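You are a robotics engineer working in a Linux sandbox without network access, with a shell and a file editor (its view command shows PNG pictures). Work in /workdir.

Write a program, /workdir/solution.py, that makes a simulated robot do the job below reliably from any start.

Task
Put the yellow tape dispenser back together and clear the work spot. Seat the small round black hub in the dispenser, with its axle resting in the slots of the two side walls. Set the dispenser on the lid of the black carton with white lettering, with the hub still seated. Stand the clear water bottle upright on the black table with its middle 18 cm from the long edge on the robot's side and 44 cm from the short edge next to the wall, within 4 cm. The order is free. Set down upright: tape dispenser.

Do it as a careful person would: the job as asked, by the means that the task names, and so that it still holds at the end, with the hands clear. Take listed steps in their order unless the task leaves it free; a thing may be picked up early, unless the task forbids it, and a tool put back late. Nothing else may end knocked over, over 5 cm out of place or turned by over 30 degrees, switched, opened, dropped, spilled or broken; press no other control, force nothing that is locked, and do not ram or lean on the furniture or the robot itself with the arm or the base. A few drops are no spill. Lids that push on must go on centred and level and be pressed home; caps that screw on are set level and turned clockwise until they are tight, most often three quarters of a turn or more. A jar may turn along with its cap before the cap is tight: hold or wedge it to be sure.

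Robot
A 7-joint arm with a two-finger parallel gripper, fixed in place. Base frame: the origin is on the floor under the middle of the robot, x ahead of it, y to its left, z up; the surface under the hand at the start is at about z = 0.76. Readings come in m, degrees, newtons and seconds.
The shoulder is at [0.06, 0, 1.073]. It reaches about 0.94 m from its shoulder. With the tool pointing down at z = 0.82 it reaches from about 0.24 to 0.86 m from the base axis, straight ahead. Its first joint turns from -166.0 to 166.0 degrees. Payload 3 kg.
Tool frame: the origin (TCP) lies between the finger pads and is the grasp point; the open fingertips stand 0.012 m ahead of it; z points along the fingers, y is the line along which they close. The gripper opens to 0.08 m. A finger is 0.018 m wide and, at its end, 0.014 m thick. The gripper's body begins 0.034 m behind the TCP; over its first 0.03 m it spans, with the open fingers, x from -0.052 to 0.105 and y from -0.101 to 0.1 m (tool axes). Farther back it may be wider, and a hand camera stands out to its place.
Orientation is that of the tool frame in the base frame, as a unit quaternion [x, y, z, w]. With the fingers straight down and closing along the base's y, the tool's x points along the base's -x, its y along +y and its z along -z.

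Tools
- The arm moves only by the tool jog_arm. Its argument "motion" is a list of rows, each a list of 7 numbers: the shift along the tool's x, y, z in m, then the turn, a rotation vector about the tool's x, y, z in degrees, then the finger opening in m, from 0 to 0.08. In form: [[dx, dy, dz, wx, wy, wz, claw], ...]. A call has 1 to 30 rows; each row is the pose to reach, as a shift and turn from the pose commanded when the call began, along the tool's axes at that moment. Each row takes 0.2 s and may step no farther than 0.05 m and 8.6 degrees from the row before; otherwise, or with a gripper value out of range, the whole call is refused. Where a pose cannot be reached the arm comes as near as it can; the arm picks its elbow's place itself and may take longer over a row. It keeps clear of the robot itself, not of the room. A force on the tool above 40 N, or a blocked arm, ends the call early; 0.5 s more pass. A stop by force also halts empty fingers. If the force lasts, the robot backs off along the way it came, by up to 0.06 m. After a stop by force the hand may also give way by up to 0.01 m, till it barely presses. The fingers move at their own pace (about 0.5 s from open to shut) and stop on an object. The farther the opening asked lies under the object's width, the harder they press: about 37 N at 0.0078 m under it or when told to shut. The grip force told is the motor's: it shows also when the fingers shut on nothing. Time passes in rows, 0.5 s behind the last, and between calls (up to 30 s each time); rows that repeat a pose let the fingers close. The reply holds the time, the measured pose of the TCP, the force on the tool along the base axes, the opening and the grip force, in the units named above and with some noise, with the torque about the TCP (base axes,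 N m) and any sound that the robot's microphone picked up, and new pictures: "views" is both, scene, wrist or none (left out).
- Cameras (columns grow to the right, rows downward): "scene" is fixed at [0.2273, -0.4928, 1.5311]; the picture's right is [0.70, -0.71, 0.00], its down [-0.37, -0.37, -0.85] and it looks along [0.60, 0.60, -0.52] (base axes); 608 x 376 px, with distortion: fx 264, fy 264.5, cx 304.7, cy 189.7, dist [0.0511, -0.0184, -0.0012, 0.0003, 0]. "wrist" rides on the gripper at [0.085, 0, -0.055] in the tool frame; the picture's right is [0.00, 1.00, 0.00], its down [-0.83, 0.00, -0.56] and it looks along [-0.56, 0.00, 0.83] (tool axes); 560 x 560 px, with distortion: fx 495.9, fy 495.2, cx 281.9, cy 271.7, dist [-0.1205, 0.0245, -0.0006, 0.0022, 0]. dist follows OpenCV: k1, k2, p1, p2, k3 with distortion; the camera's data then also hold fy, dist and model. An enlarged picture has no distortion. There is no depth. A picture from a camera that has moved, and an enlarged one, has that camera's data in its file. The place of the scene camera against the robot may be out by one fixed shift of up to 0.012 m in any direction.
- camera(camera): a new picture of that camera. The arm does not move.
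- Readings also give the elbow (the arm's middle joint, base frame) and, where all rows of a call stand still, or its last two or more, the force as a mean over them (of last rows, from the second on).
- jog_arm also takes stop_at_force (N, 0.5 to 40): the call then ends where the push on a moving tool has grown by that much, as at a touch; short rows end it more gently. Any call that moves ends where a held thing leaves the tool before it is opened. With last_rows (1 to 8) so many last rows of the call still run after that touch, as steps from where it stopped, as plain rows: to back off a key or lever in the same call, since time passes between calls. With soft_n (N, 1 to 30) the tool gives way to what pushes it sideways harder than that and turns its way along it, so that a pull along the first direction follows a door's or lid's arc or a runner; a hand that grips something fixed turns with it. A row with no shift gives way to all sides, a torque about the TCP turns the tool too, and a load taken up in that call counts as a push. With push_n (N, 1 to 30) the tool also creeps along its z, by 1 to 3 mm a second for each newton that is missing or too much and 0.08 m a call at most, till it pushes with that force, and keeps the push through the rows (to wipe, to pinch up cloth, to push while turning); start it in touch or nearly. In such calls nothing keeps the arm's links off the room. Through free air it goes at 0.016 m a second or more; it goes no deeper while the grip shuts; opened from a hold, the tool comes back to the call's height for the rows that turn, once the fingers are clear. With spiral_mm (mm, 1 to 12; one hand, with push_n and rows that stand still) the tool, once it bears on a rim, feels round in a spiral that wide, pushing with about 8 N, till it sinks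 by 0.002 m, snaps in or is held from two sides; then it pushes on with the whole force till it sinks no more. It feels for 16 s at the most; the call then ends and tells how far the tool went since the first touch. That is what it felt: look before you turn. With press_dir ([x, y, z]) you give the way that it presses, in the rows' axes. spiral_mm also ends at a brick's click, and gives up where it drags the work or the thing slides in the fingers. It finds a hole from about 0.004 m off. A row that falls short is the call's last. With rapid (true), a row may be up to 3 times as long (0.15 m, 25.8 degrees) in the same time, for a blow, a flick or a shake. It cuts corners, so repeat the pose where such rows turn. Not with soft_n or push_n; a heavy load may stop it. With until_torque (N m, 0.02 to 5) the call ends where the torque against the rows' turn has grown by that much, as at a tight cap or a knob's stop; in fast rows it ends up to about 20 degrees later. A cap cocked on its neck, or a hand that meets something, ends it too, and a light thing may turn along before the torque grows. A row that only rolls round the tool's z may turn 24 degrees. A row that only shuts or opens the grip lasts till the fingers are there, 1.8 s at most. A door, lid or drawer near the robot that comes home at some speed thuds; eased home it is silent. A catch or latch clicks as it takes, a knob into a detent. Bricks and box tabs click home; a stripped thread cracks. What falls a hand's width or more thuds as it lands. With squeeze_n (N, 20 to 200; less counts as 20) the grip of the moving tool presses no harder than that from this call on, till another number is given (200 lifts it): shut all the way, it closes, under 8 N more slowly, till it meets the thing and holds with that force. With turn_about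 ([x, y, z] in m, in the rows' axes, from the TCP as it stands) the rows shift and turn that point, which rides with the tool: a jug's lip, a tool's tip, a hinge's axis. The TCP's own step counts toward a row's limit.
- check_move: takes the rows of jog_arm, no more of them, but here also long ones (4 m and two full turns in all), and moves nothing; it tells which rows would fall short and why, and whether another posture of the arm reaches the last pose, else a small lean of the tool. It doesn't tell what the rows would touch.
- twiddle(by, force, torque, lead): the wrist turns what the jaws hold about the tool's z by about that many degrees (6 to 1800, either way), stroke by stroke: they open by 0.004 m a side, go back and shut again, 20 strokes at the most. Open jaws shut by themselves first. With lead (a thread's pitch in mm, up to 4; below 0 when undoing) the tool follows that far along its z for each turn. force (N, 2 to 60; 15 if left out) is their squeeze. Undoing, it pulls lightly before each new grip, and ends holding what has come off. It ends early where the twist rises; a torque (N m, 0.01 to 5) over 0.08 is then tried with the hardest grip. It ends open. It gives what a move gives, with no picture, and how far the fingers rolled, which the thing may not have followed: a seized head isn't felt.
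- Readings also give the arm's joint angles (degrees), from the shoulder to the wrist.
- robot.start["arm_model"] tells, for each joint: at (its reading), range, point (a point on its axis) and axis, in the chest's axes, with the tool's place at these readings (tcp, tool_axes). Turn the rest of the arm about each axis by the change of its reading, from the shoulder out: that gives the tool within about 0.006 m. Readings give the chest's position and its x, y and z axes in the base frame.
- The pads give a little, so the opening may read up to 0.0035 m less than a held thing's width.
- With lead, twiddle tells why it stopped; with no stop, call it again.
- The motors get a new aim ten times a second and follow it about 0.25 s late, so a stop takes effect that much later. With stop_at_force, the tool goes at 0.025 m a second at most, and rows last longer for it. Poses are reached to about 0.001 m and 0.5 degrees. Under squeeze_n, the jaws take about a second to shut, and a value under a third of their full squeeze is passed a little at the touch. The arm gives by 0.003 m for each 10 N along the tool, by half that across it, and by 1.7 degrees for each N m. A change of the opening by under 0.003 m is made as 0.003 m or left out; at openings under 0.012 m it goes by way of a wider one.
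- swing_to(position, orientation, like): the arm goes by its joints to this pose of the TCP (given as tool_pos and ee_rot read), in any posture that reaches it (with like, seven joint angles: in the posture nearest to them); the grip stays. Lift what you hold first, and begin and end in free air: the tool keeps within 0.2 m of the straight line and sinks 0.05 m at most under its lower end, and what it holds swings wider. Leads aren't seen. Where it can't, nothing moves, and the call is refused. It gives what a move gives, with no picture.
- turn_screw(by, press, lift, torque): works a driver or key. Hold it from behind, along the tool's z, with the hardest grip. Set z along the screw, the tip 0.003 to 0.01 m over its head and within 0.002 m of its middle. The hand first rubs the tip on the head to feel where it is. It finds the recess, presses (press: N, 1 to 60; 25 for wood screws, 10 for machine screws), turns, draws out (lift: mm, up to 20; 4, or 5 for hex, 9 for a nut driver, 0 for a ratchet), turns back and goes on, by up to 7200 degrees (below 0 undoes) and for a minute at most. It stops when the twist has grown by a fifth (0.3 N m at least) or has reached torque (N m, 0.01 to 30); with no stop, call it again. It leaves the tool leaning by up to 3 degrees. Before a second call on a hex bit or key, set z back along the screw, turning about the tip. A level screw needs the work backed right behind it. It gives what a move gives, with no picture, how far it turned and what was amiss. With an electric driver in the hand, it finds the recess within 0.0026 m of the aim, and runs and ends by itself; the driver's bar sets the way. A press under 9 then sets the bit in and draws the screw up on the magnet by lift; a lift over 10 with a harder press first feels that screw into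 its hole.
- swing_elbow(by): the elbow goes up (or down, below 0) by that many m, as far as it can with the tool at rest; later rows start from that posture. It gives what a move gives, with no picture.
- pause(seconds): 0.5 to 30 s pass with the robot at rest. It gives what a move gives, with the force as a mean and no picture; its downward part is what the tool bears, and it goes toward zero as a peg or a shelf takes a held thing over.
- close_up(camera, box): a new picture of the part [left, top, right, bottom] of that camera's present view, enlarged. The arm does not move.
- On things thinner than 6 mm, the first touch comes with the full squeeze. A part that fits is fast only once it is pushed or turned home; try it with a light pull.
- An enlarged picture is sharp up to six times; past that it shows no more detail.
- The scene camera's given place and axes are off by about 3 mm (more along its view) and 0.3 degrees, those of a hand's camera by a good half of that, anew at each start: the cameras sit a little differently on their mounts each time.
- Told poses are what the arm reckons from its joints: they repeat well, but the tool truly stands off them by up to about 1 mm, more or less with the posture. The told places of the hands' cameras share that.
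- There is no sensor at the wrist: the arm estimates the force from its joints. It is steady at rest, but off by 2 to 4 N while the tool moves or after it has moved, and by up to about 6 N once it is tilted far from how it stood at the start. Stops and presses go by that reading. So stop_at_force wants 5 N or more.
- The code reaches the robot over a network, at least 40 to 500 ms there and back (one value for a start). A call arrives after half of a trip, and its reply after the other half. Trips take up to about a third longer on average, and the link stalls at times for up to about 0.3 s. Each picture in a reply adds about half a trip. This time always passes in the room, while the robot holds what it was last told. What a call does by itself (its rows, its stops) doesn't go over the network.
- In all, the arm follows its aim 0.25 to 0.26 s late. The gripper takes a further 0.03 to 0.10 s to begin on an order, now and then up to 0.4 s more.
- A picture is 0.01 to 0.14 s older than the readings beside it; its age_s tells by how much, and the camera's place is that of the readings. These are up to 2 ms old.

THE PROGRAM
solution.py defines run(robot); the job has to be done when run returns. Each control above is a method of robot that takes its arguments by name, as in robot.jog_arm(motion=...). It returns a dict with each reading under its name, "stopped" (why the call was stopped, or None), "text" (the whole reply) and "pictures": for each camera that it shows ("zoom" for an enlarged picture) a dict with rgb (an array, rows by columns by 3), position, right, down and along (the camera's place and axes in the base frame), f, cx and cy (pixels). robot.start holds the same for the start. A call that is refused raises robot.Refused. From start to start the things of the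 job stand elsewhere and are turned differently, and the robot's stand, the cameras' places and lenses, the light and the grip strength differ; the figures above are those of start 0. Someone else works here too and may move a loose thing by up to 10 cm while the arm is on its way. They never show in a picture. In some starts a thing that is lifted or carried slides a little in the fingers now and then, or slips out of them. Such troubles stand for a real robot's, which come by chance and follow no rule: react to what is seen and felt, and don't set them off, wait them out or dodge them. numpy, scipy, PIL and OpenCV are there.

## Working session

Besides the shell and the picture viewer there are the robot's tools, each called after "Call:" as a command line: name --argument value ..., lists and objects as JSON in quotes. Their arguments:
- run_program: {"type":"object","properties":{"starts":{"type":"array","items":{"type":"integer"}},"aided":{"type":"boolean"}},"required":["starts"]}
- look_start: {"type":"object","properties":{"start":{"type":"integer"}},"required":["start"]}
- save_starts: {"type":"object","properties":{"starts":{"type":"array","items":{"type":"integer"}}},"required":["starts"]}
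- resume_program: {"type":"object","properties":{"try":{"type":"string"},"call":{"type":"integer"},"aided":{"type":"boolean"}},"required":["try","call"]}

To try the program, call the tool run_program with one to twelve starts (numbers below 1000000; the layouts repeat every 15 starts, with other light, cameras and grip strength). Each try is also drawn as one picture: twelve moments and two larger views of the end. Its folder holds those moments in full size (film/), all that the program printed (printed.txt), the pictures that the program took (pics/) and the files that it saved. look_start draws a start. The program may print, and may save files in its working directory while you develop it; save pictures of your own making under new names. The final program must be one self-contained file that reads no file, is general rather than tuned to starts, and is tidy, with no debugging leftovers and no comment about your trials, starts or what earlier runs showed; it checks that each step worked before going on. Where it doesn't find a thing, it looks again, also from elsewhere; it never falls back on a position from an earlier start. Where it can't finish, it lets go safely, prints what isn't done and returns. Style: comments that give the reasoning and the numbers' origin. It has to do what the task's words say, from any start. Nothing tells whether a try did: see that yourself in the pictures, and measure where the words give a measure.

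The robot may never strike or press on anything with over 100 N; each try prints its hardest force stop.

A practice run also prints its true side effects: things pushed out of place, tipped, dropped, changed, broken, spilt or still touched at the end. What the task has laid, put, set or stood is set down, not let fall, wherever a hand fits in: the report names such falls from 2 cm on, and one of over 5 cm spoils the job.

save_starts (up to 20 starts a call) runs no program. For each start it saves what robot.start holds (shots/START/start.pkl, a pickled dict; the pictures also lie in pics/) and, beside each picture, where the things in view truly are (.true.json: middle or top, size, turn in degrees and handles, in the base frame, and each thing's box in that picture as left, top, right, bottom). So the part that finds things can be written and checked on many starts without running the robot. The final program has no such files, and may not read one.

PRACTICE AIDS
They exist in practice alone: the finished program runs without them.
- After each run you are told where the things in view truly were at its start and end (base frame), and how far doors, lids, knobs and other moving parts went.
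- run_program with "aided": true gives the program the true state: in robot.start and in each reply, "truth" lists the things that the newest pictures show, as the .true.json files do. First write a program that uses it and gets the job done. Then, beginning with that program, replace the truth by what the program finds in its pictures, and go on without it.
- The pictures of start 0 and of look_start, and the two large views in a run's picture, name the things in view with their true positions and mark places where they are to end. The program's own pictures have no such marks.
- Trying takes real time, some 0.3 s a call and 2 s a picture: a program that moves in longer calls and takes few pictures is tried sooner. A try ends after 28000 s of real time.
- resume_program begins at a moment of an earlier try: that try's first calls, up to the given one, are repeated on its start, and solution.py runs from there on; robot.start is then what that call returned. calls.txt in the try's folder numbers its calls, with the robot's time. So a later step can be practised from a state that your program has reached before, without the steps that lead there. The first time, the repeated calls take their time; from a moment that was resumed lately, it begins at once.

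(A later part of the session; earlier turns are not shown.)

```bash
cd /workdir; cat src/30_arm.py
```

```text
# ---------------------------------------------------------------- the arm's reach and room

# Links and joint ranges, from robot.start["arm_model"]. The joints turn about z, y, z, y, z, y, z.
SHOULDER = np.array([0.06, 0, 1.073])
UPPER_ARM, FOREARM, HAND = np.array([[0.0825, 0, 0.316], [-0.0825, 0, 0.384], [-0.088, 0, 0.207]])
LOWEST, HIGHEST = np.array([[-164, -99, -164, 6, -164, -33, -209], [164, 99, 164, 174, 164, 179, 119]])
LONGEST_SPAN = 0.714    # shoulder to wrist, 5 mm short of the straight arm
FOLDED = np.array([-20, 0, 95, 0, 117])     # joints 2 to 6 with the hand high above the table
CAMERA = Pose([0.085, 0, -0.055], axes_from(np.array([-0.564, 0, 0.826]), Y))
OPEN = 0.08
# Balls (x, y, z, radius) that cover fingers, body, camera and flange, in the tool frame.
HAND_BALLS = MM * np.array(
    [(0, y, 0, 13) for y in (-47, 47)] + [(0, y, -22, 15) for y in (-54, 54)]
    + [(0, y, -64, 34) for y in (-74, -37, 0, 37, 74)] + [(0, y, -92, 36) for y in (-60, 60)]
    + [(-40, 0, -58, 26), (90, 0, -62, 30), (0, 0, -125, 55), (0, 0, -175, 58), (0, 0, -225, 62)])
NO_LOAD = np.zeros((0, 4))


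def joint_turns(axis, degrees):
    cos, sin = np.cos(np.radians(degrees)), np.sin(np.radians(degrees))
    i, j = (axis + 1) % 3, (axis + 2) % 3
    turns = np.zeros(np.shape(degrees) + (3, 3))
    turns[..., axis, axis], turns[..., i, i], turns[..., j, j] = 1, cos, cos
    turns[..., j, i], turns[..., i, j] = sin, -sin
    return turns


def forward(joints):
    """Elbow, wrist, tool point and tool axes for one set of joint angles or many."""
    j1, j2, j3, j4, j5, j6, j7 = np.transpose(joints)
    upper = joint_turns(2, j1) @ joint_turns(1, j2) @ joint_turns(2, j3)
    fore = upper @ joint_turns(1, j4)
    hand = fore @ joint_turns(2, j5) @ joint_turns(1, j6)
    elbow = SHOULDER + upper @ UPPER_ARM
    wrist = elbow + fore @ FOREARM
    return elbow, wrist, wrist + hand @ HAND, hand @ joint_turns(2, j7)


def postures(tool):
    """All sets of joint angles that give this tool pose. With the last joint chosen, the wrist's
    place is fixed; its distance gives the elbow's angle, and the rest follows in closed form."""
    j7 = np.arange(LOWEST[6] + 5, HIGHEST[6] - 4, 1.5)
    hand = tool.axes @ joint_turns(2, -j7)
    to_wrist = tool.at - hand @ HAND - SHOULDER
    span = np.linalg.norm(to_wrist, axis=1)
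    a, b = np.linalg.norm(UPPER_ARM), np.linalg.norm(FOREARM)
    j4 = np.degrees(np.arccos(np.clip((span ** 2 - a * a - b * b) / (2 * a * b), -1, 1))
                    + np.arctan2(UPPER_ARM[0], UPPER_ARM[2]) - np.arctan2(FOREARM[0], FOREARM[2]))
    in_fore = joint_turns(1, -j4) @ UPPER_ARM + FOREARM
    in_hand = np.einsum("nji,nj->ni", hand, to_wrist)
    sine = -in_hand[:, 1] / in_fore[:, 0]
    possible = (span < LONGEST_SPAN) & (span > 0.22) & (np.abs(sine) < 1)
    j7, j4, hand, in_fore, in_hand, sine = (v[possible] for v in (j7, j4, hand, in_fore, in_hand, sine))
    found = []
    for j5 in (np.arcsin(sine), np.copysign(np.pi, sine) - np.arcsin(sine)):
        j6 = np.arctan2(in_fore[:, 0] * np.cos(j5), in_fore[:, 2]) - np.arctan2(in_hand[:, 0], in_hand[:, 2])
        j5, j6 = np.degrees(j5), (np.degrees(j6) + 90) % 360 - 90
        upper = hand @ joint_turns(1, -j6) @ joint_turns(2, -j5) @ joint_turns(1, -j4)
        for side in (1, -1):
            shoulder = np.degrees([np.arctan2(side * upper[:, 1, 2], side * upper[:, 0, 2]),
                                   side * np.arccos(np.clip(upper[:, 2, 2], -1, 1)),
                                   np.arctan2(side * upper[:, 2, 1], -side * upper[:, 2, 0])])
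            found.append(np.c_[shoulder.T, j4, j5, j6, j7])
    found = np.vstack(found)
    # Leaning far back, the upper arm would meet the camera pole on the stand.
    return found[((found > LOWEST + 4) & (found < HIGHEST - 4)).all(1) & (found[:, 1] > -50)]


def within_span(tool):
    """A quick test that rules out most poses beyond the arm's reach."""
    return np.linalg.norm(tool(-HAND[2] * Z) - SHOULDER) < LONGEST_SPAN + abs(HAND[0])


def strain(joints):
    """How awkward postures are: twisted, near a joint's stop, stretched or with the wrist folded over."""
    room = np.minimum(joints - LOWEST, HIGHEST - joints)
    return ((joints[:, 2] / 60) ** 2 + (joints[:, 4] / 90) ** 2 + (np.clip(20 - room, 0, None) ** 2).sum(1) / 200
            + (np.clip(55 - joints[:, 3], 0, None) / 18) ** 2 + np.clip(15 - joints[:, 5], 0, None) / 15)


class Room:
    """What the arm keeps clear of: upright blocks with rounded corners, by name."""

    def __init__(self):
        self.blocks = {}
        self.put("table", Pose(TABLE_Z * Z), half=(9, 9))

    def put(self, name, top, half=(0, 0), radius=0.0):
        self.blocks[name] = top, np.array(half), radius

    def distance(self, points, skip=()):
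        least = np.full(points.shape[:-1], np.inf)
        for name, (top, half, radius) in self.blocks.items():
            if name not in skip:
                local = top.local(points)
                out = np.abs(local[..., :2]) - half
                side = np.linalg.norm(np.maximum(out, 0), axis=-1) + np.minimum(out.max(-1), 0) - radius
                least = np.minimum(least, np.hypot(np.maximum(side, 0), np.maximum(local[..., 2], 0))
                                   + np.minimum(np.maximum(side, local[..., 2]), 0))
        return least

    def clearance(self, joints, skip=(), load=NO_LOAD):
        """The least gap between the room and the arm with its load, for each posture."""
        elbow, wrist, tool, axes = forward(np.atleast_2d(joints))
        balls = np.vstack([HAND_BALLS, load])
        hand = tool[:, None] + balls[:, :3] @ axes.swapaxes(1, 2)
        forearm = elbow[:, None] + np.linspace(0, 1, 6)[:, None] * (wrist - elbow)[:, None]
        return np.minimum((self.distance(hand, skip) - balls[:, 3]).min(1),
                          (self.distance(forearm, skip) - (0.10, 0.10, 0.085, 0.085, 0.09, 0.085)).min(1))

    def reach(self, tool, skip=(), load=NO_LOAD, near=None):
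        """The easiest clear posture for a tool pose and its cost; (None, inf) if there is none."""
        joints = postures(tool)
        cost = strain(joints) + (0 if near is None else (((joints - near) / 25) ** 2).sum(1))
        best = np.argsort(cost)[:60]
        gap = self.clearance(joints[best], skip, load)
        cost = np.where(gap > 0, cost[best] + np.clip(0.025 - gap, 0, None) * 60, np.inf)
        if not np.isfinite(cost).any():
            return None, np.inf
        return joints[best[cost.argmin()]], cost.min()

    def follow(self, path, skip, joints):
        """The worst cost along a path of tool poses that the arm takes without changing posture."""
        worst = 0
        for tool in path:
            before = joints
            joints, _ = self.reach(tool, skip, near=before)
            if joints is not None and abs(joints[1]) < 6:
                # With the upper arm upright, joints 1 and 3 share an axis and only their sum counts.
                joints = joints + (joints[2] - before[2]) * np.array([1, 0, -1, 0, 0, 0, 0])
            if joints is None or np.abs(joints - before).max() > 40:
                return np.inf
            worst = max(worst, strain(joints[None])[0])
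        return worst

    def route(self, start, end, load):
        """Postures that lead from start to end, folded as far as it takes to keep 3 cm of room, or
        as much as there is at the ends. None if even the best way would touch something."""
        ends = np.array([start, end])
        folded = np.c_[ends[:, 0], [FOLDED] * 2, ends[:, 6]]
        wanted = min(0.03, *self.clearance(ends, load=load) - 3 * MM)
        best = (min(wanted, 0), None)
        for shares in sorted(grid(*[(0, 0.3, 0.6, 1)] * 2).reshape(-1, 2), key=sum):
            route = [start, *(ends + shares[:, None] * (folded - ends)), end]
            gap = self.clearance(np.vstack([np.linspace(a, b, 25) for a, b in zip(route, route[1:])]), load=load).min()
            if gap >= wanted:
                return route
            if gap > best[0]:
                best = gap, route
        return best[1]


def between(start, end, metres, degrees):
    """Poses on the straight way to the end, no farther apart than this."""
    twist = start.twist_to(end)
    count = int(np.ceil(max(np.linalg.norm(twist[:3]) / metres, np.degrees(np.linalg.norm(twist[3:])) / degrees, 1)))
    return [start.twisted(twist * k / count) for k in range(1, count + 1)]


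def view_of(target, azimuth, tilt, distance):
    """The tool pose that makes the camera look at the target, tilted so far from straight down."""
    sight = np.sin(np.radians(tilt)) * heading(azimuth) - np.cos(np.radians(tilt)) * Z
    return Pose(target - distance * sight, axes_from(sight, heading(azimuth + 90))) @ CAMERA.inverse()


class Arm:
    """The robot's calls, in terms of poses in the base frame."""

    def __init__(self, robot, room):
        self.robot, self.room = robot, room
        self.opening, self.mount_error = OPEN, np.zeros(6)
        self.load, self.load_width = NO_LOAD, None
        self.setbacks = 0
        self.note(robot.start)

    def note(self, reply):
        self.tool = Pose(reply["tool_pos"], Rotation.from_quat(reply["ee_rot"]).as_matrix())
        self.joints, self.gap = np.array(reply["joint angles"], float), reply["finger_gap"]
        self.force = np.array(reply["ft_force"], float)
        if self.load_width and (self.gap < 0.6 * self.load_width or "left the tool" in (reply.get("stopped") or "")):
            self.load, self.load_width = NO_LOAD, None
            raise Setback("what was held has slipped out of the fingers")
        return reply

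    def call(self, control, **arguments):
        try:
            return self.note(control(**arguments))
        except self.robot.Refused as refusal:
            raise Setback(f"a move was refused: {refusal}") from None

    def rest(self):
        """The arm trails its aim, and creeps the last millimetre only after a call has ended."""
        self.call(self.robot.pause, seconds=0.5)

    def look(self):
        """A picture at rest, with the readings of the same moment."""
        reply = self.call(self.robot.jog_arm, motion=[[0, 0, 0, 0, 0, 0, float(self.opening)]], views="wrist")
        return Picture(reply["pictures"]["wrist"], self.tool, self.gap, self.mount_error)

    def jog(self, poses, openings=None, **options):
        """One row for each pose; tells whether the motion was stopped."""
        openings = [self.opening] * len(poses) if openings is None else openings
        for first in range(0, len(poses), 30):
            rows = []
            for pose, self.opening in zip(poses[first:first + 30], openings[first:]):
                step = self.tool.inverse() @ pose
                rows.append([*step.at.tolist(), *Rotation.from_matrix(step.axes).as_rotvec(degrees=True).tolist(),
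                             float(self.opening)])
            if self.call(self.robot.jog_arm, motion=rows, **options)["stopped"]:
                return True
        return False

    def glide(self, *poses, step=0.025):
        """Straight through the poses, in free air."""
        path = [pose for start, end in zip((self.tool, *poses), poses) for pose in between(start, end, step, 7)]
        if self.jog(path) or not self.tool.near(poses[-1], 0.012, 4):
            self.rest()
            raise Setback("the arm did not get where it was sent")

    def settle(self, pose):
        self.glide(pose)
        for _ in range(3):
            self.rest()
            if self.tool.near(pose, 0.4 * MM, 0.4):
                break
            self.jog([pose])

    def feel(self, pose, force, near):
        """Slowly toward the pose; tells whether something was touched. The force is estimated from the
        joints and can stop the arm for nothing, so a stop farther off than near has to happen twice."""
        for _ in range(4):
            before = self.tool
            touched = self.jog(between(self.tool, pose, 3 * MM, 2), stop_at_force=force)
            self.rest()
            if not touched or self.tool.near(pose, near, 5) or self.tool.near(before, 1.5 * MM, 5):
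                break
        return touched

    def spread(self, opening):
        self.load, self.load_width = NO_LOAD, None
        steps = np.arange(self.gap, opening, 4 * MM)[1:] if self.opening == 0 else []
        self.jog([self.tool] * (len(steps) + 2), [*steps, opening, opening])

    def clasp(self, squeeze, narrowest, widest):
        """Shuts the fingers, and checks by the gap that they hold what they were meant to."""
        self.jog([self.tool] * 6, [0] * 6, squeeze_n=squeeze)
        self.rest()
        if not narrowest < self.gap < widest:
            raise Setback(f"the fingers closed to {self.gap / MM:.0f} mm")
        self.load_width = self.gap

    def swing(self, joints):
        """In short legs, so that the robot's own path stays the one that was checked."""
        start = self.joints
        legs = int(np.ceil(np.abs((joints - start) / (50, 35, 50, 40, 70, 50, 110)).max()))
        for leg in range(1, legs + 1):
            aim = start + (joints - start) * leg / legs
            _, _, at, axes = forward(aim)
            stopped = self.call(self.robot.swing_to, position=at.tolist(), like=aim.tolist(),
                                orientation=Rotation.from_matrix(axes).as_quat().tolist())["stopped"]
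            if stopped:
                raise Setback(f"a swing was stopped: {stopped}")

    def travel(self, tool, joints=None):
        """By the joints to a tool pose. A hand that is hemmed in rises straight up first."""
        if joints is None:
            joints, _ = self.room.reach(tool, load=self.load)
        if joints is None:
            raise Setback("no clear posture reaches the pose")
        route = self.room.route(self.joints, joints, self.load)
        if route is None:
            self.glide(self.tool.shifted(0.1 * Z))
            route = self.room.route(self.joints, joints, self.load)
        if route is None:
            raise Setback("no clear way leads to the pose")
        for before, aim in zip(route, route[1:]):
            if np.abs(aim - before).max() > 0.5:
                self.swing(aim)

    def view(self, target, distance, azimuth=None, tilt=25):
        """A picture of the target from as near to the wished place as the arm comes easily."""
        azimuth = bearing(target - SHOULDER) if azimuth is None else azimuth
        azimuth += (0, 20, -20)[self.setbacks % 3]      # what one view has missed, another may show
        best = (np.inf, None, None)
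        changes = [(abs(a) / 15 + abs(t) / 10 + (d - 1) * 8, a, t, d)
                   for a in (0, 20, -20, 45, -45, 75, -75) for t in (0, 12, 24, -12) for d in (1, 1.2, 1.5, 2)]
        for change, a, t, d in sorted(changes):
            if change < best[0]:
                tool = view_of(target, azimuth + a, tilt + t, distance * d)
                joints, cost = self.room.reach(tool, load=self.load)
                if cost + change < best[0]:
                    best = cost + change, tool, joints
        if best[1] is None:
            raise Setback("the camera can't be brought to look there")
        self.travel(*best[1:])
        return self.look()
```

```bash
cd /workdir; sed -n 1,370p src/40_job.py
```

```text
# ---------------------------------------------------------------- grips and carries

def width_grip(lean, roll=0):
    """The tool in the dispenser's frame, across both walls, the camera over the hub's end. The sides
    taper, so the pads bear with their lowest corners. Those have to lie over the centre of weight, 12 mm
    ahead of the middle, and low, so that the dispenser may slide without being lost. The table holds
    the lowest grips that leave the hand about 3 mm from a seated hub and from the cutter (felt out)."""
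    leans, along, up = np.transpose([(-30, 14, 63), (-20, 16, 63), (0, 19, 52), (12, 11.5, 51), (16, 8.3, 51),
                                     (20, 5, 53), (24, 3.5, 58), (28, 3, 64)])
    at = MM * np.array([np.interp(lean, leans, along), 0, np.interp(lean, leans, up)])
    return Pose(at, turn(X, roll) @ turn(Y, lean) @ axes_from(-Z, -X))


def wall_grip(side, lean, camera):
    """The tool in the dispenser's frame, pinching one wall of the empty well, with the camera over
    the hub's end (-1) or over the cutter (1), which it clears only when it leans back."""
    return Pose(MM * np.array([4, 22 * side, 70]), turn(Y, lean) @ axes_from(-Z, camera * X))


def tipped(side, degrees):
    """The dispenser's pose in its own frame after tipping about one long edge of its foot."""
    edge = Pose(41 * MM * side * Y)
    return edge @ Pose(np.zeros(3), turn(X, -side * degrees)) @ edge.inverse()


# The hub is taken across its diameter, 58 degrees off its axle: steep enough to clear the table
# when it lies, and upright enough to clear the walls when it is seated. This is the hub in the tool.
HUB_IN_HAND = Pose(6 * MM * Z, axes_from(turn(Y, 180 - 58) @ Z, Y))
# One that lies level is so low that the hand clears the table only at 45 degrees, and 8 mm farther up the rim.
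LEVEL_HUB_IN_HAND = Pose(MM * np.array([-4, 0, 12.5]), axes_from(turn(Y, 180 - 45) @ Z, Y))


def insertion(dispenser, side, held):
    """The tool pose that puts the held hub on its seat, with the hand on that side of the dispenser."""
    axle = side * dispenser.y
    seated = Pose(dispenser(Dispenser.SEAT), axes_from(axle, np.cross(axle, Z)))
    return seated @ Pose(held.at, axes_from(held.z, Y)).inverse()


def cap_grip(lean):
    """The tool in the bottle's frame, across the cap and a little low on it."""
    return Pose(-2 * MM * Z, turn(Y, lean) @ axes_from(-Z, X))


def backed(tool, distance):
    return tool.shifted(-distance * tool.z)


# Balls (x, y, z, radius) round the things, with room for them to sag or slide a little in the fingers.
BALLS = {"hub": MM * np.array([(0, 0, 0, 44)]),
         "dispenser": MM * np.array([(u, 0, 42, 62) for u in (-60, -20, 20, 60)]),
         "bottle": MM * np.array([(0, 0, z, 45) for z in (-198, -152, -107, -62)])}
LID_LIFT = 0.04     # how high the dispenser passes over the lid's edge


def carry_paths(start, goal, height):
    """Ways for a thing from above start to above goal at this height: straight or bowed, turning the
    short or the long way round, the plainest first. A tilt at either end fades along the way."""
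    first, last = (Rotation.from_matrix(turn(Z, -bearing(pose.x)) @ pose.axes).as_rotvec() for pose in (start, goal))
    short = (bearing(goal.x) - bearing(start.x) + 180) % 360 - 180
    way = (goal.at - start.at) * [1, 1, 0]
    aside = np.cross(Z, unit(way))
    for bow in (0, 0.07, -0.07, 0.14, -0.14):
        for yaw in (short, short - np.copysign(360, short)):
            shares = np.linspace(0, 1, 2 + int(max(np.linalg.norm(way) / 0.05, abs(yaw) / 12)))
            yield [Pose(np.r_[start.at[:2], height] + share * way + bow * np.sin(np.pi * share) * aside,
                        turn(Z, bearing(start.x) + share * yaw)
                        @ Rotation.from_rotvec(first + share * (last - first)).as_matrix()) for share in shares]


def margin_on(lid, dispenser):
    """How far the dispenser's foot stays inside the lid's edges."""
    return (Lid.HALF - np.abs(lid.local(dispenser(Dispenser.FOOT))[:, :2])).min()


def refit(model, picture, pose):
    """The pose made exact in a close picture; None if the thing is no longer about there."""
    found, share, _ = fit(model, pose, [picture], slack(xy=4 * MM, z=0.3 * MM, yaw=2), (8, 5, 3, 2, 1))
    return found if share > 0.55 and found.near(pose, 0.012, 5) else None


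def refit_dispenser(picture, pose):
    """From just above, its ends are out of view, so its place along its length stays as it was."""
    found = refit(Dispenser, picture, pose)
    return found and found.shifted((pose.at - found.at) @ found.x * found.x)


def refit_hub(picture, pose):
    hide_dispenser(picture)
    return match_hub(picture, [pose], shifts_within(18, 18, 0), slack(xy=3 * MM, z=MM, tilt=2, yaw=2), 0.65)


# ---------------------------------------------------------------- the job

class Job:
    def __init__(self, robot):
        self.room = Room()
        self.arm = Arm(robot, self.room)
        self.overview = []
        self.edge = self.bottle_goal = self.lid = self.places_on_lid = self.bare = None
        self.dispenser = self.hub = self.bottle = None      # as last seen
        self.wall_end = None        # the table's end at the wall, along the near edge
        self.hub_taken = False
        self.held = None            # what the hand holds: its name and its pose in the tool
        self.way_back = None        # the tool's poses from where that was taken
        self.regrips = 0            # how often a sliding load has been put back for a new grip
        self.fallen = set()         # things that have slipped out and not been set down since

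    # ------------------------------------------------------------ looking

    def sweep(self, tilt, spot=lambda pictures: None, turned=0):
        """Pictures from high up, round the robot, until spot finds something in them."""
        azimuths = np.arange(-70, 71, 35) + turned
        pictures = []
        for azimuth in azimuths if self.arm.joints[0] < 0 else azimuths[::-1]:
            eye = np.r_[SHOULDER[:2], 1.43] + 0.29 * heading(azimuth)
            self.arm.travel(view_of(eye, azimuth, tilt, 0))
            pictures.append(self.arm.look())
            found = spot(pictures[-1:])
            if found is not None:
                return found
        self.overview = pictures if tilt < 30 else self.overview

    def search(self, what, spot, tilts=(22, 45)):
        """Looks all round, then again from in between."""
        for turned in (0, -17):
            for tilt in tilts:
                found = self.sweep(tilt, spot, turned)
                if found is not None:
                    return found
        raise Setback(f"{what} is not to be seen")

    def survey(self):
        """Finds the table's edges, the wall, the bucket and the carton, and roughly the loose things."""
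        for turned in (0, -17):
            self.sweep(22, turned=turned)
            self.edge = spot_near_edge(self.overview)
            end = self.edge and spot_wall_end(self.overview, self.edge)
            if end:
                break
        else:
            raise Setback("the table's edges are not to be seen")
        side = np.sign(end)
        self.room.put("wall", self.edge @ Pose([0, end + side * 1.05, 3]), half=(9, 1))
        bucket = spot_bucket(self.overview)
        if bucket is not None:
            self.room.put("bucket", Pose(np.r_[bucket[:2], BUCKET_RIM + 0.015]), radius=BUCKET_RADIUS + 0.005)
            self.room.put("knob", Pose(np.r_[bucket[:2], BUCKET_TOP]), radius=0.03)
        # The bucket hides most of the short edge, so its corner is measured from above.
        corner = self.arm.view(self.edge([0, end - side * 0.06, 0]), 0.65, bearing(side * self.edge.y), 15)
        self.wall_end = spot_wall_end([corner], self.edge) or end
        self.bottle_goal = self.edge([BOTTLE_GOAL[0], self.wall_end - side * BOTTLE_GOAL[1], 0])
        self.bare = bare_ground(self.overview)
        self.keep("dispenser", spot_dispenser(self.overview, [TABLE_Z]))
        self.keep("bottle", spot_bottle(self.overview))
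        self.find_lid()

    def keep(self, name, pose):
        """Notes where a thing is, and puts a block round it for the arm to keep clear of."""
        setattr(self, name, pose)
        if pose is None:
            return None
        if name == "dispenser":
            self.room.put(name, Pose(pose.at + 0.11 * Z, turn(Z, bearing(pose.x))), half=(0.106, 0.041))
        elif name == "hub":
            self.room.put(name, Pose(pose.at + Hub.RADIUS * Z), radius=0.04)
        else:
            foot = pose(-Bottle.TO_FOOT * Z)
            top = np.r_[(pose.at + foot)[:2] / 2, max(pose.at[2] + 0.008, foot[2] + Bottle.RADIUS)]
            self.room.put(name, Pose(top, turn(Z, bearing(pose.z))),
                          half=(np.linalg.norm((pose.at - foot)[:2]) / 2, 0), radius=Bottle.RADIUS)
        return pose

    def find_lid(self):
        for _ in range(2):
            rough = self.lid or self.search("the carton", spot_lid, (45, 22))
            self.room.put("carton", rough, half=Lid.HALF)
            self.lid = spot_lid([self.arm.view(rough.at, 0.45, tilt=45)])
            if self.lid:
                self.room.put("carton", self.lid, half=Lid.HALF)
                self.places_on_lid = self.rate_places_on_lid()
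                return self.lid
        raise Setback("the carton's lid is not recognised")

    def on_table(self, points, margin):
        across, along, _ = self.edge.local(points).T
        return ((across > margin) & (across < TABLE_WIDTH - margin)
                & ((self.wall_end - along) * np.sign(self.wall_end) > margin))

    def surface_under(self, point):
        over_lid = (np.abs(self.lid.local(point)[:2]) < Lid.HALF).all() and point[2] > self.lid.at[2] - 0.02
        return self.lid.at[2] if over_lid else TABLE_Z

    def find(self, name, spot, view):
        """Looks closely where the thing was, or else all round, until a view aimed at it shows it."""
        for _ in range(4):
            rough = self.keep(name, getattr(self, name) or self.search(f"the {name}", spot))
            found = self.keep(name, spot([view(rough)]))
            if found and np.linalg.norm(found.at - rough.at) < 0.05:
                return found
        raise Setback(f"the {name} is not recognised")

    def find_dispenser(self):
        def spot(pictures):
            pose = spot_dispenser(pictures, [TABLE_Z, self.lid.at[2]])
            if pose and self.on_table(pose.at, 0) and abs(self.surface_under(pose.at + Z) - pose.at[2]) < 0.01:
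                return pose

        return self.find("dispenser", spot, lambda pose: self.arm.view(pose(Dispenser.MIDDLE), 0.36, tilt=30))

    def find_bottle(self):
        def view(pose):
            band = pose(-Bottle.TO_BAND * Z)
            return self.arm.view(pose.at, 0.33) if pose.z[2] > 0.5 else self.arm.view(band, 0.45, tilt=10)

        return self.find("bottle", spot_bottle, view)

    def find_hub(self):
        """Looks closely where the hub was, then at the dark discs on the table. One that has been
        dropped may stand on its rim, and then shows its circles only to a slanting view."""
        def places():
            if self.hub is not None:
                yield np.r_[self.hub.at[:2], TABLE_Z + Hub.LYING_HEIGHT]
            for turned in (None, 0, -17):
                if turned is not None:
                    self.sweep(22, turned=turned)
                discs = dark_discs(self.overview, SHOULDER + 0.3 * self.edge.x, 0.85)
                yield from discs[self.on_table(discs, 0.02) & (np.linalg.norm(discs - SHOULDER, axis=1) < 0.97)][:3]

        def sightings(place):
            picture = self.arm.view(place, 0.3, tilt=15)
            discs = dark_discs([picture], place, 0.2)[:3]
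            yield from (spot_lying_hub(picture, disc) for disc in discs)
            for disc, azimuth in product(discs[:1] if self.hub_taken else (), (0, 60, -60)):
                yield spot_standing_hub(self.arm.view(disc, 0.28, bearing(disc - SHOULDER) + azimuth, 50), disc)

        for place in places():
            for hub in filter(None, sightings(place)):
                return self.keep("hub", hub)
        raise Setback("the hub is not to be seen")

    def calibrate(self):
        """The camera sits a few millimetres off its told place, more than the hub's play in the
        fingers or in the slots. Seen from four sides, the hub's sharp circles tell by how much."""
        hub = self.find_hub()
        outward = bearing(hub.at - SHOULDER)
        pictures = [self.arm.view(hub.at, distance, outward + azimuth, tilt)
                    for azimuth, tilt, distance in ((-60, 35, 0.2), (20, 10, 0.18), (100, 35, 0.24), (175, 20, 0.18))]
        singles = [spot_lying_hub(picture, hub.at) for picture in pictures]
        if not all(singles):
            raise Setback("the hub is no longer where it was")
        # The single fits differ by the mount's error; solving for it first brings all circles within reach.
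        rows = np.vstack([np.c_[np.eye(3), -picture.tool.axes] for picture in pictures])
        first = np.linalg.lstsq(np.vstack([rows, 0.1 * np.eye(6)[3:]]),
                                np.r_[np.ravel([single.at for single in singles]), np.zeros(3)], rcond=None)[0]
        for picture in pictures:
            picture.correct(np.r_[first[3:], 0, 0, 0])
        guess = Pose(np.r_[first[:2], TABLE_Z + Hub.LYING_HEIGHT], singles[0].axes)
        hub, share, mount = fit(RINGED_FACE, guess, pictures, slack(xy=5 * MM, z=0.05 * MM, tilt=3),
                                (2, 1.5, 1.5, 1, 1, 0.6, 0.6), slack(3 * MM, 3 * MM, 0.2, 0.2))
        mount[:3] += first[3:]
        if share < 0.7 or np.linalg.norm(mount[:3]) > 9 * MM:
            raise Setback("the views of the hub don't agree")
        self.arm.mount_error = self.arm.mount_error + mount
        self.keep("hub", hub)

    def views_over_walls(self):
        """Up to four tool poses, well apart, that show a seated hub's face over a wall; the squarest and
        roomiest first. From more than 50 degrees aside, the hub's height could not be told."""
        rated, views = [], []
        for side, aside, tilt, distance in product((0, 180), range(-50, 51, 10), (50, 62, 72), (0.3, 0.24)):
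            tool = view_of(self.dispenser(Dispenser.SEAT), bearing(self.dispenser.y) + side + aside, tilt, distance)
            joints, cost = self.room.reach(tool)
            gap = 0 if joints is None else self.room.clearance(joints)[0]
            if gap > 0.02 and tool.at[2] > TABLE_Z + 0.2:
                rated.append((cost + (aside / 40) ** 2 + tilt / 12 - 15 * distance - 10 * min(gap, 0.1), tool))
        for _, tool in sorted(rated, key=lambda pair: pair[0]):
            if not any(tool.near(view, 0.07, 180) for view in views):
                views.append(tool)
        return views[:4]

    def find_hub_in_dispenser(self):
        """The hub's pose in the dispenser's frame, or None."""
        for tool in self.views_over_walls():
            self.arm.travel(tool)
            picture = self.arm.look()
            dispenser, share, _ = fit(Dispenser, self.dispenser, [picture], slack(xy=0.01, z=MM, yaw=5), (6, 4, 2, 1))
            if share < 0.5:
                raise Setback("the dispenser is no longer where it was")
            hub = spot_hub_in(picture, dispenser)
            if hub:
                self.hub = hub
                self.room.blocks.pop("hub", None)
                return dispenser.inverse() @ hub
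        return None

    # ------------------------------------------------------------ taking and setting down

    def approach(self, name, grip, refit, opening=OPEN):
        """Brings the open hand to the grip on a thing, measuring its pose again on the way in.
        grip gives the tool's pose for the thing's, refit the thing's pose in a picture, or None."""
        pose = getattr(self, name)
        self.arm.spread(opening)
        self.arm.travel(backed(grip(pose), 0.09))
        for distance in (0.09, 0.045):
            self.arm.glide(backed(grip(pose), distance))
            pose = refit(self.arm.look(), pose)
            if pose is None:
                raise Setback(f"the {name} is no longer where it was")
        self.arm.settle(backed(grip(pose), 0.04))
        if self.arm.feel(grip(pose), 10, near=4 * MM) and not self.arm.tool.near(grip(pose), 4 * MM, 3):
            raise Setback(f"the fingers touched something on their way to the {name}")
        return pose

    def lift(self, name, pose, height):
        """Lifts the thing that the fingers have closed on. From now on it goes with the arm."""
        in_tool = self.arm.tool.inverse() @ pose
        self.held, self.way_back = (name, in_tool), [self.arm.tool]
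        self.arm.load = np.c_[in_tool(BALLS[name][:, :3]), BALLS[name][:, 3]]
        self.room.blocks.pop(name, None)
        self.arm.glide(self.arm.tool.shifted(height * Z), step=0.012)

    def plan_carry(self, name, start, goal, grip, lifts):
        """The first path, as poses of the tool, that the arm can follow in one posture with itself and
        the thing clear of the room; None if there is none. To keep the way short, the dispenser's climb is spread,
        if it can be, over the stretch that stays 10 cm off everything: so far a loose thing may have been moved."""
        joints, _ = self.room.reach(start @ grip, [name])
        if joints is None:
            return None
        climb = max(goal.at[2] - start.at[2], 0)
        for path in (path for lift in lifts for path in carry_paths(start, goal, start.at[2] + climb + lift)):
            centres = np.array([pose(BALLS[name][:, :3]) for pose in path])
            high, low = ((self.room.distance(centres - below * Z, [name, "table"]) - BALLS[name][:, 3]).min(1)
                         for below in (0, climb))
            if high.min() < min(0, high[0], high[-1]):
                continue
            for stretch in sorted({np.argmin(low > 0.1) if name == "dispenser" else 0, 0}, reverse=True):
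                belows = np.r_[np.linspace(climb, 0, stretch), np.zeros(len(path))]
                tools = [pose.shifted(-below * Z) @ grip for pose, below in zip(path, belows)]
                tools[:1] = between(start @ grip, tools[0], 0.06, 10)
                if self.room.follow([*tools, goal @ grip], [name], joints) < 6:
                    return tools
        return None

    def sunk(self):
        """How far the load has slid down in the fingers: the dispenser narrows by 0.32 mm for each mm."""
        return max(self.arm.load_width - self.arm.gap, 0) / 0.32

    def convey(self, path):
        """Goes along the path in short legs, higher by as much as the load has sunk, and feels after
        each how it sits. If it slides while the start is still nearer than the end, a new grip is safer;
        where new grips have not helped, it goes on as long as a good part of the pads still bears."""
        for first in range(0, len(path), 2):
            if self.way_back:
                if self.sunk() > (8 if self.regrips < 3 else 20) * MM and first < len(path) / 2:
                    self.regrips += 1
                    raise Setback(f"the {self.held[0]} slides in the fingers")
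                self.way_back += path[first:first + 2]
            self.arm.glide(*(pose.shifted(self.sunk() * Z) for pose in path[first:first + 2]))

    def carry(self, name, grip, path, goal):
        self.lift(name, self.arm.tool @ grip.inverse(), 0.03)
        self.convey(path)
        if not self.lower(goal @ grip):
            raise Setback(f"the {name} did not come to rest at the height where it should")
        self.release()
        self.keep(name, goal)

    def lower(self, tool):
```

```bash
cd /workdir; sed -n 371,722p src/40_job.py
```

```text
        """Lowers what is held; tells whether its weight was taken over about at this pose. The dispenser
        weighs 10 N; for the light things the force is the least that the arm tells from its own noise."""
        tool = tool.shifted(self.sunk() * Z)
        self.arm.glide(tool.shifted(min(0.03, self.arm.tool.at[2] - tool.at[2]) * Z))
        self.arm.rest()
        touched = self.arm.feel(tool.shifted(-0.015 * Z), 14 if self.held[0] == "dispenser" else 6, near=0.021)
        return touched and self.arm.tool.at[2] < tool.at[2] + 0.025

    def release(self):
        """Opens by degrees, so that a thing that stands on an edge settles gently, and backs away."""
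        if self.held:
            self.fallen.discard(self.held[0])
        self.held = None
        self.arm.spread(min(self.arm.gap + 0.024, OPEN))
        self.arm.glide(backed(self.arm.tool, 0.03), step=0.008)
        self.arm.glide(backed(self.arm.tool, 0.05))

    # ------------------------------------------------------------ the dispenser

    def insertion_side(self, dispenser, held=HUB_IN_HAND):
        """The side from which the hub is best put in, and the cost of that."""
        return min((max(self.room.reach(insertion(dispenser, side, held).shifted(shift), ["dispenser", "hub"])[1]
                        for shift in (0 * Z, 0.08 * Z, 0.13 * Z + 0.12 * side * dispenser.y)), side)
                   for side in (1, -1))[::-1]

    def is_workable(self, dispenser):
        """Whether the hub can be put in here with ease, and the whole then be carried to the lid."""
        return (dispenser.at[2] < TABLE_Z + 0.01 and self.insertion_side(dispenser)[1] < 2.5
                and self.plan_to_lid(dispenser) is not None)

    def work_spots(self):
        """Other bare places at middle reach for the dispenser, its cutter toward the robot; the best first."""
        spots = []
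        for radius, azimuth, yaw in product(np.arange(0.48, 0.69, 0.04), range(-90, 91, 4), (0, -20, 20)):
            pose = Pose(np.r_[SHOULDER[:2], TABLE_Z] + radius * heading(azimuth), turn(Z, azimuth + 180 + yaw))
            spine = pose(np.outer((-0.065, -0.02, 0.02, 0.065), X))
            bare = map_coordinates(self.bare, (spine - GROUND[0, 0]).T[:2] / CELL, order=1).min()
            room = self.room.distance(spine + 0.02 * Z, ["dispenser", "table"]).min()
            way = np.linalg.norm(pose.at - self.dispenser.at)
            if self.on_table(spine, 0.08).all() and room > 0.11 and bare > 0.02 and way > 0.03:
                spots.append((60 * max(0.075 - bare, 0) + 10 * max(0.17 - room, 0) + 8 * abs(radius - 0.6)
                              + abs(yaw) / 60 + way, pose))
        return [pose for _, pose in sorted(spots, key=lambda pair: pair[0])]

    def dispenser_grips(self, empty):
        """Ways to take the dispenser, the easiest first, as (grip, wall side, tipping angle).
        Where it stands too far out for the hand to come down square on it, a slanting pinch on the
        near wall still reaches; the dispenser then tips toward the robot to meet the pads."""
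        ways = [(abs(lean) / 40 + abs(roll) / 6, width_grip(lean, roll), 0, 0)
                for lean, roll in product((-28, -20, -10, 0, 12, 20, 26), (-4, 0, 4)) if empty or lean > 0]
        ways += [(1.5 + tip / 12 + abs(lean) / 25, wall_grip(side, lean, camera), side, tip)
                 for side, tip, lean, camera in product((1, -1), range(0, 36, 5), range(-38, 23, 12), (-1, 1))
                 if empty and (camera < 0 or lean < -20)]
        costs = [cost + max(self.room.reach(pose, ["dispenser"])[1] for pose in (tool, tool.shifted(0.07 * Z)))
                 for cost, *way in ways for tool in [self.dispenser @ self.entry(*way)]]
        return [ways[k][1:] for k in np.argsort(costs)[:8] if np.isfinite(costs[k])]

    @staticmethod
    def entry(grip, side, tip):
        """The tool in the frame of the standing dispenser as the fingers begin to close. For a pinch it
        stands outward of the wall, so that the inner finger has room in the well."""
        if not side:
            return grip
        slant = turn(X, -side * tip)
        return Pose(grip.at + MM * np.array([0, -7 * side, 7]) + slant @ (MM * np.array([0, 14 * side, -4])),
                    slant @ grip.axes)

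    def plan_to_work_spot(self, empty):
        grips = self.dispenser_grips(empty)
        for goal in filter(self.is_workable, self.work_spots()[:60]):
            for grip, side, tip in grips:
                path = self.plan_carry("dispenser", self.dispenser @ tipped(side, tip), goal, grip, (0.05, 0.09))
                if path:
                    return grip, side, tip, path, goal
        raise Setback("no way is found to bring the dispenser within easy reach")

    def bring_to_work_spot(self, empty):
        grip, side, tip, path, goal = self.plan_to_work_spot(empty)
        opening = 0.045 if side else OPEN
        start = self.approach("dispenser", lambda pose: pose @ self.entry(grip, side, tip), refit_dispenser, opening)
        if side:
            poses = between(self.arm.tool, start @ tipped(side, tip) @ grip, 4 * MM, 5)
            self.arm.jog(poses, np.linspace(opening, 0.017, len(poses)), squeeze_n=200)
        self.arm.clasp(200, *((0.010, 0.021) if side else (0.060, 0.072)))
        self.carry("dispenser", grip, path, goal)

    def rate_places_on_lid(self):
        """Poses for the dispenser on the lid with the grip that reaches them, the safest first. The
        carton bridges two pails, so the load stays within 55 mm of its middle across them. Where the
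        lid is at the end of the arm's reach, the foot's near edge lands first, or the hand leans farther,
        which costs depth of grip."""
        outward = heading(bearing(self.lid.at - SHOULDER))
        grips = [width_grip(lean) for lean in (16, 20, 24, 28)]
        places = []
        for x, y, yaw in product(MM * np.arange(-90, 91, 10), MM * np.arange(-55, 56, 11), range(0, 360, 15)):
            flat = self.lid @ Pose([x, y, 0], turn(Z, yaw))
            margin = margin_on(self.lid, flat)
            for tip in (0, 4, 8, 12) if margin > 0.009 and flat.x @ outward < -0.4 else ():
                pose = flat @ tipped(-np.sign(flat.y @ outward), tip)
                places += [(60 * max(0.035 - margin, 0) + 15 * abs(y) + tip / 12 + 220 * grip.at[2], pose, grip)
                           for grip in grips if within_span(pose.shifted(LID_LIFT * Z) @ grip)]
        rated = []
        for cost, pose, grip in sorted(places, key=lambda place: place[0]):
            if not rated or cost < min(rated)[0] + 0.3:
                cost += self.room.reach(pose.shifted(LID_LIFT * Z) @ grip, ["dispenser"])[1]
                rated.append((cost, len(rated), pose, grip))
        return [(pose, grip) for cost, _, pose, grip in sorted(rated)[:4] if np.isfinite(cost)]

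    def plan_to_lid(self, start):
        for goal, grip in self.places_on_lid:
            if self.room.reach(start @ grip, ["dispenser"])[1] < 3:
                path = self.plan_carry("dispenser", start, goal, grip, [LID_LIFT])
                if path:
                    return grip, path, goal

    def bring_to_lid(self, grip, path, goal):
        self.approach("dispenser", lambda pose: pose @ grip, refit_dispenser)
        self.arm.clasp(200, 0.060, 0.072)
        self.carry("dispenser", grip, path, goal)

    # ------------------------------------------------------------ the hub

    def hub_grip(self, skip):
        """The best grip on the hub from either face, as the hub's pose, turned to suit, and its pose in
        the tool; None if the hand has no room. The fingers have to enter the blocks named in skip."""
        def cost(tool):
            # Both fingers clear the table best when they close along a level line.
            return (8 * abs(tool.y[2]) + 3 * tool.z[2]
                    + self.room.reach(tool, skip)[1] + self.room.reach(backed(tool, 0.09))[1])

        turned = [self.hub @ Pose(np.zeros(3), turn(X, face) @ turn(Z, a))
                  for face, a in product((0, 180), range(0, 360, 10))]
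        for held in (HUB_IN_HAND, LEVEL_HUB_IN_HAND):
            tools = [hub @ held.inverse() for hub in turned]
            costs = [cost(tool) if tool.z[2] < -0.3 else np.inf for tool in tools]
            if np.isfinite(min(costs)):
                return turned[np.argmin(costs)], held
        return None

    def take_hub(self, hub, held):
        self.hub = hub
        hub = self.approach("hub", lambda pose: pose @ held.inverse(), refit_hub)
        self.arm.clasp(25, 0.070, 0.0775)
        self.hub_taken = True
        self.lift("hub", hub, 0.08)

    def hub_in_hand(self, picture):
        """The hub's pose in the tool's frame. Between flat pads it can slide, and turn about their normal."""
        _, last = self.held
        guesses = [picture.tool @ Pose(last.at, turn(Y, a) @ last.axes) for a in range(-20, 21, 5)]
        shifts = shifts_within(21, 0, 21) @ picture.tool.axes.T
        hub = match_hub(picture, guesses, shifts, slack(5 * MM, 5 * MM, 4, 4), 0.65)
        if hub is None:
            raise Setback("the hub is not seen in the fingers as it should be")
        self.held = "hub", picture.tool.inverse() @ hub
        return self.held[1]

    def aim_at_slots(self, side):
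        """Measures the dispenser and the held hub in the posture of the insertion itself, so that
        the errors of arm and camera drop out. Gives the tool's pose with the hub on its seat."""
        pictures = []
        for shift in (0.13 * Z + 0.12 * side * self.dispenser.y, 0.085 * Z):
            tool = insertion(self.dispenser, side, self.held[1]).shifted(shift)
            self.arm.glide(tool) if self.arm.tool.near(tool, 0.2, 15) else self.arm.travel(tool)
            picture = self.arm.look()
            held = self.hub_in_hand(picture)
            picture.paint(picture.hidden, (picture.tool @ held)(Hub.BODY))
            pictures.append(picture)
            if not self.keep("dispenser", refit(Dispenser, picture, self.dispenser)):
                raise Setback("the dispenser is no longer where it was")
        dispenser, _, _ = fit(Dispenser, self.dispenser, pictures, slack(xy=3 * MM, z=MM, yaw=1), (2, 1, 1))
        # Across the walls is the line of sight; by touch, the gap's middle lies 1.1 mm farther than it looks.
        return insertion(dispenser, side, held).shifted(-1.1 * MM * side * dispenser.y)

    def seat_hub(self):
        """The held hub has 1.3 mm of play across the walls and 2 mm along them. If it lands on a wall,
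        14 mm or more above its seat, it is lifted and tried that much aside. Within 11.5 mm, the axle is
        inside the slots. Where the hub sits out of place along its axle, a slanting finger meets a wall
        sooner; the walls then guide it the rest of the way, and it is taken and set down once more."""
        side, _ = self.insertion_side(self.dispenser, self.held[1])
        for spread in (MM, 2 * MM):
            seated = self.aim_at_slots(side)
            out = abs(self.held[1].at @ self.held[1].z - HUB_IN_HAND.at @ HUB_IN_HAND.z)
            height = 0.056      # with the drum just above the walls
            for along, across in ((0, 0), (0, 1.3), (0, -1.3), (2, 0), (-2, 0)):
                aim = seated.shifted(spread * (along * self.dispenser.x + across * self.dispenser.y))
                self.arm.settle(aim.shifted(height * Z))
                self.arm.feel(aim.shifted(-4 * MM * Z), 7, near=max(9 * MM, 2 * out))
                stop = self.arm.tool.at[2] - seated.at[2]
                if stop < max(11.5 * MM, 2 * out):
                    self.hub = self.arm.tool @ self.held[1]
                    self.release()
                    if stop > 15 * MM:
                        self.fallen.add("hub")
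                    return
                height = max(stop + 6 * MM, 0.024)
                self.arm.glide(aim.shifted(height * Z), step=0.01)
            self.arm.glide(seated.shifted(0.085 * Z), step=0.015)
        raise Setback("the hub does not go down into the slots")

    # ------------------------------------------------------------ the bottle

    def plan_to_stand(self):
        """Start, grip, path and goal for the bottle, which may be left at any turn. A lying one is taken
        from above too. As its cap rises, it swings down between the pads until their friction holds it, about
        24 degrees short of upright, so it is planned as hanging like that from the start."""
        def ranked(at, turns, grip):
            poses = [Pose(at, axes) for axes in turns]
            costs = [max(self.room.reach(tool, ["bottle"])[1] for tool in (pose @ grip, backed(pose @ grip, 0.09)))
                     for pose in poses]
            return [(costs[k], poses[k]) for k in np.argsort(costs)[:5] if np.isfinite(costs[k])]

        upright = [turn(Z, yaw) for yaw in range(0, 360, 15)]
        hanging = [turn(Z, bearing(self.bottle.z)) @ turn(Y, 24) @ turn(Z, yaw) for yaw in (0, 180)]
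        plans = []
        for lean in (-35, -20, -10, 0, 10, 20, 35):
            grip = cap_grip(lean)
            pairs = product(ranked(self.bottle.at, upright if self.bottle.z[2] > 0.5 else hanging, grip),
                            ranked(self.bottle_goal + Bottle.TO_FOOT * Z, upright, grip))
            plans += [(a + b + angle(start.x, goal.x) / 200 + abs(lean) / 60, start, grip, goal)
                      for (a, start), (b, goal) in pairs]
        for _, start, grip, goal in sorted(plans, key=lambda plan: plan[0])[:25]:
            path = self.plan_carry("bottle", start, goal, grip, [0.035])
            if path:
                return start, grip, path, goal
        raise Setback("no way is found to carry the bottle")

    def move_bottle(self):
        """Carries it by the cap, which is stiff, and from which it hangs upright by itself."""
        start, grip, path, goal = self.plan_to_stand()
        self.approach("bottle", lambda pose: Pose(pose.at, start.axes) @ grip, partial(refit, Bottle))
        self.arm.clasp(20, 0.026, 0.035)
        self.carry("bottle", grip, path, goal)

    # ------------------------------------------------------------ the whole

    def prepare(self):
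        if self.lid is None or self.bottle_goal is None:
            self.survey()
        self.calibrate()
        return True

    def work_on_dispenser(self):
        """Looks how dispenser and hub stand and does the next thing that is missing; True once nothing is."""
        dispenser = self.find_dispenser()
        inside = self.find_hub_in_dispenser() if self.hub_taken else None
        if not inside or np.linalg.norm(inside.at - Dispenser.SEAT) > 6 * MM or "hub" in self.fallen:
            self.work_on_hub(inside)
            return False
        on_lid = dispenser.at[2] > TABLE_Z + 0.01
        if on_lid and margin_on(self.lid, dispenser) > 0 and "dispenser" not in self.fallen:
            return True
        if not on_lid:
            self.find_lid()
        plan = self.plan_to_lid(dispenser)
        if plan:
            self.bring_to_lid(*plan)
        elif on_lid and margin_on(self.lid, dispenser) > -0.02:
            return True     # it stands firm, and the hand can't get at it to do better
        else:
            self.bring_to_work_spot(empty=False)
        return False

    def work_on_hub(self, inside):
        """Seats the hub, or first moves a dispenser that stands too far out or in the hand's way."""
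        if not inside:
            self.find_hub()
        grip = self.hub_grip(["hub", "dispenser"] if inside else ["hub"])
        if grip is None and np.linalg.norm(self.hub.at - self.dispenser.at) > 0.25:
            raise Setback("the hand has no room to take the hub")
        if grip and (inside or self.is_workable(self.dispenser)):
            self.take_hub(*grip)
            self.seat_hub()
        else:
            self.bring_to_work_spot(empty=not inside)

    def work_on_bottle(self):
        """The same for the bottle; half of the 4 cm allowed is left for the error of the table's edges."""
        bottle = self.find_bottle()
        off = np.linalg.norm((bottle.at - self.bottle_goal)[:2])
        if bottle.z[2] > 0.5 and off < 0.02 and "bottle" not in self.fallen:
            return True
        self.move_bottle()
        return False

    def recover(self):
        """Frees the hand. What it holds goes back the way it came, or, if that has failed too, is set
        down where it is. What it has lost is taken to lie under it, until a look tells more."""
        if self.held is None:
            if self.room.clearance(self.arm.joints)[0] < 0.015:
                self.release()
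            return
        name, in_tool = self.held
        lost = self.arm.load_width is None
        if self.way_back and not lost:
            (origin, *path), self.way_back = self.way_back, None
            if path:
                self.convey(path[np.argmin([np.linalg.norm(pose.at - self.arm.tool.at) for pose in path])::-1])
            elif name == "hub":     # it has come by the joints, and may hang between the walls
                self.arm.glide(self.arm.tool.shifted(0.06 * Z), step=0.015)
                self.arm.travel(origin.shifted(0.08 * Z))
            self.lower(origin)
        elif not lost:
            self.lower(self.landed(name, self.arm.tool @ in_tool) @ in_tool.inverse())
        self.keep(name, self.landed(name, self.arm.tool @ in_tool))
        self.release()
        if lost:
            self.fallen.add(name)

    def landed(self, name, pose):
        """The pose of a thing after it has sunk straight down onto the table or the lid."""
        body = {"hub": Hub.BODY, "dispenser": Dispenser.FOOT,
                "bottle": Bottle.RADIUS * ring(8) - Bottle.TO_FOOT * Z}[name]
        return pose.shifted((self.surface_under(pose.at) - pose(body)[:, 2].min()) * Z)

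    def persist(self, work, attempts):
        """Calls work until it tells that all is done. After a setback the hand is freed first.
        The same setback four times in a row is taken to mean that the work can't be done."""
        troubles = []
        for attempt in range(attempts + 2):
            try:
                if troubles:
                    self.recover()
                if attempt >= attempts or len(troubles) >= 4 and len(set(troubles[-4:])) == 1:
                    break
                if work():
                    return True
                troubles = []
            except Setback as setback:
                print("Setback:", setback)
                self.arm.setbacks += 1
                troubles.append(str(setback))
        return False

    def run(self):
        """The bottle comes last, since the elbow passes low over its goal on the way to the carton.
        It starts next to the carton, so after any trouble with it both are looked at once more."""
        dispenser_done = bottle_done = False
        for _ in range(2 if self.persist(self.prepare, 5) else 0):
            dispenser_done = self.persist(self.work_on_dispenser, 14)
            setbacks = self.arm.setbacks
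            bottle_done = self.persist(self.work_on_bottle, 8)
            if self.arm.setbacks == setbacks:
                break
        if not dispenser_done:
            print("Not done: the dispenser does not stand on the lid with its hub seated.")
        if not bottle_done:
            print("Not done: the bottle does not stand at its place.")


def run(robot):
    Job(robot).run()
```

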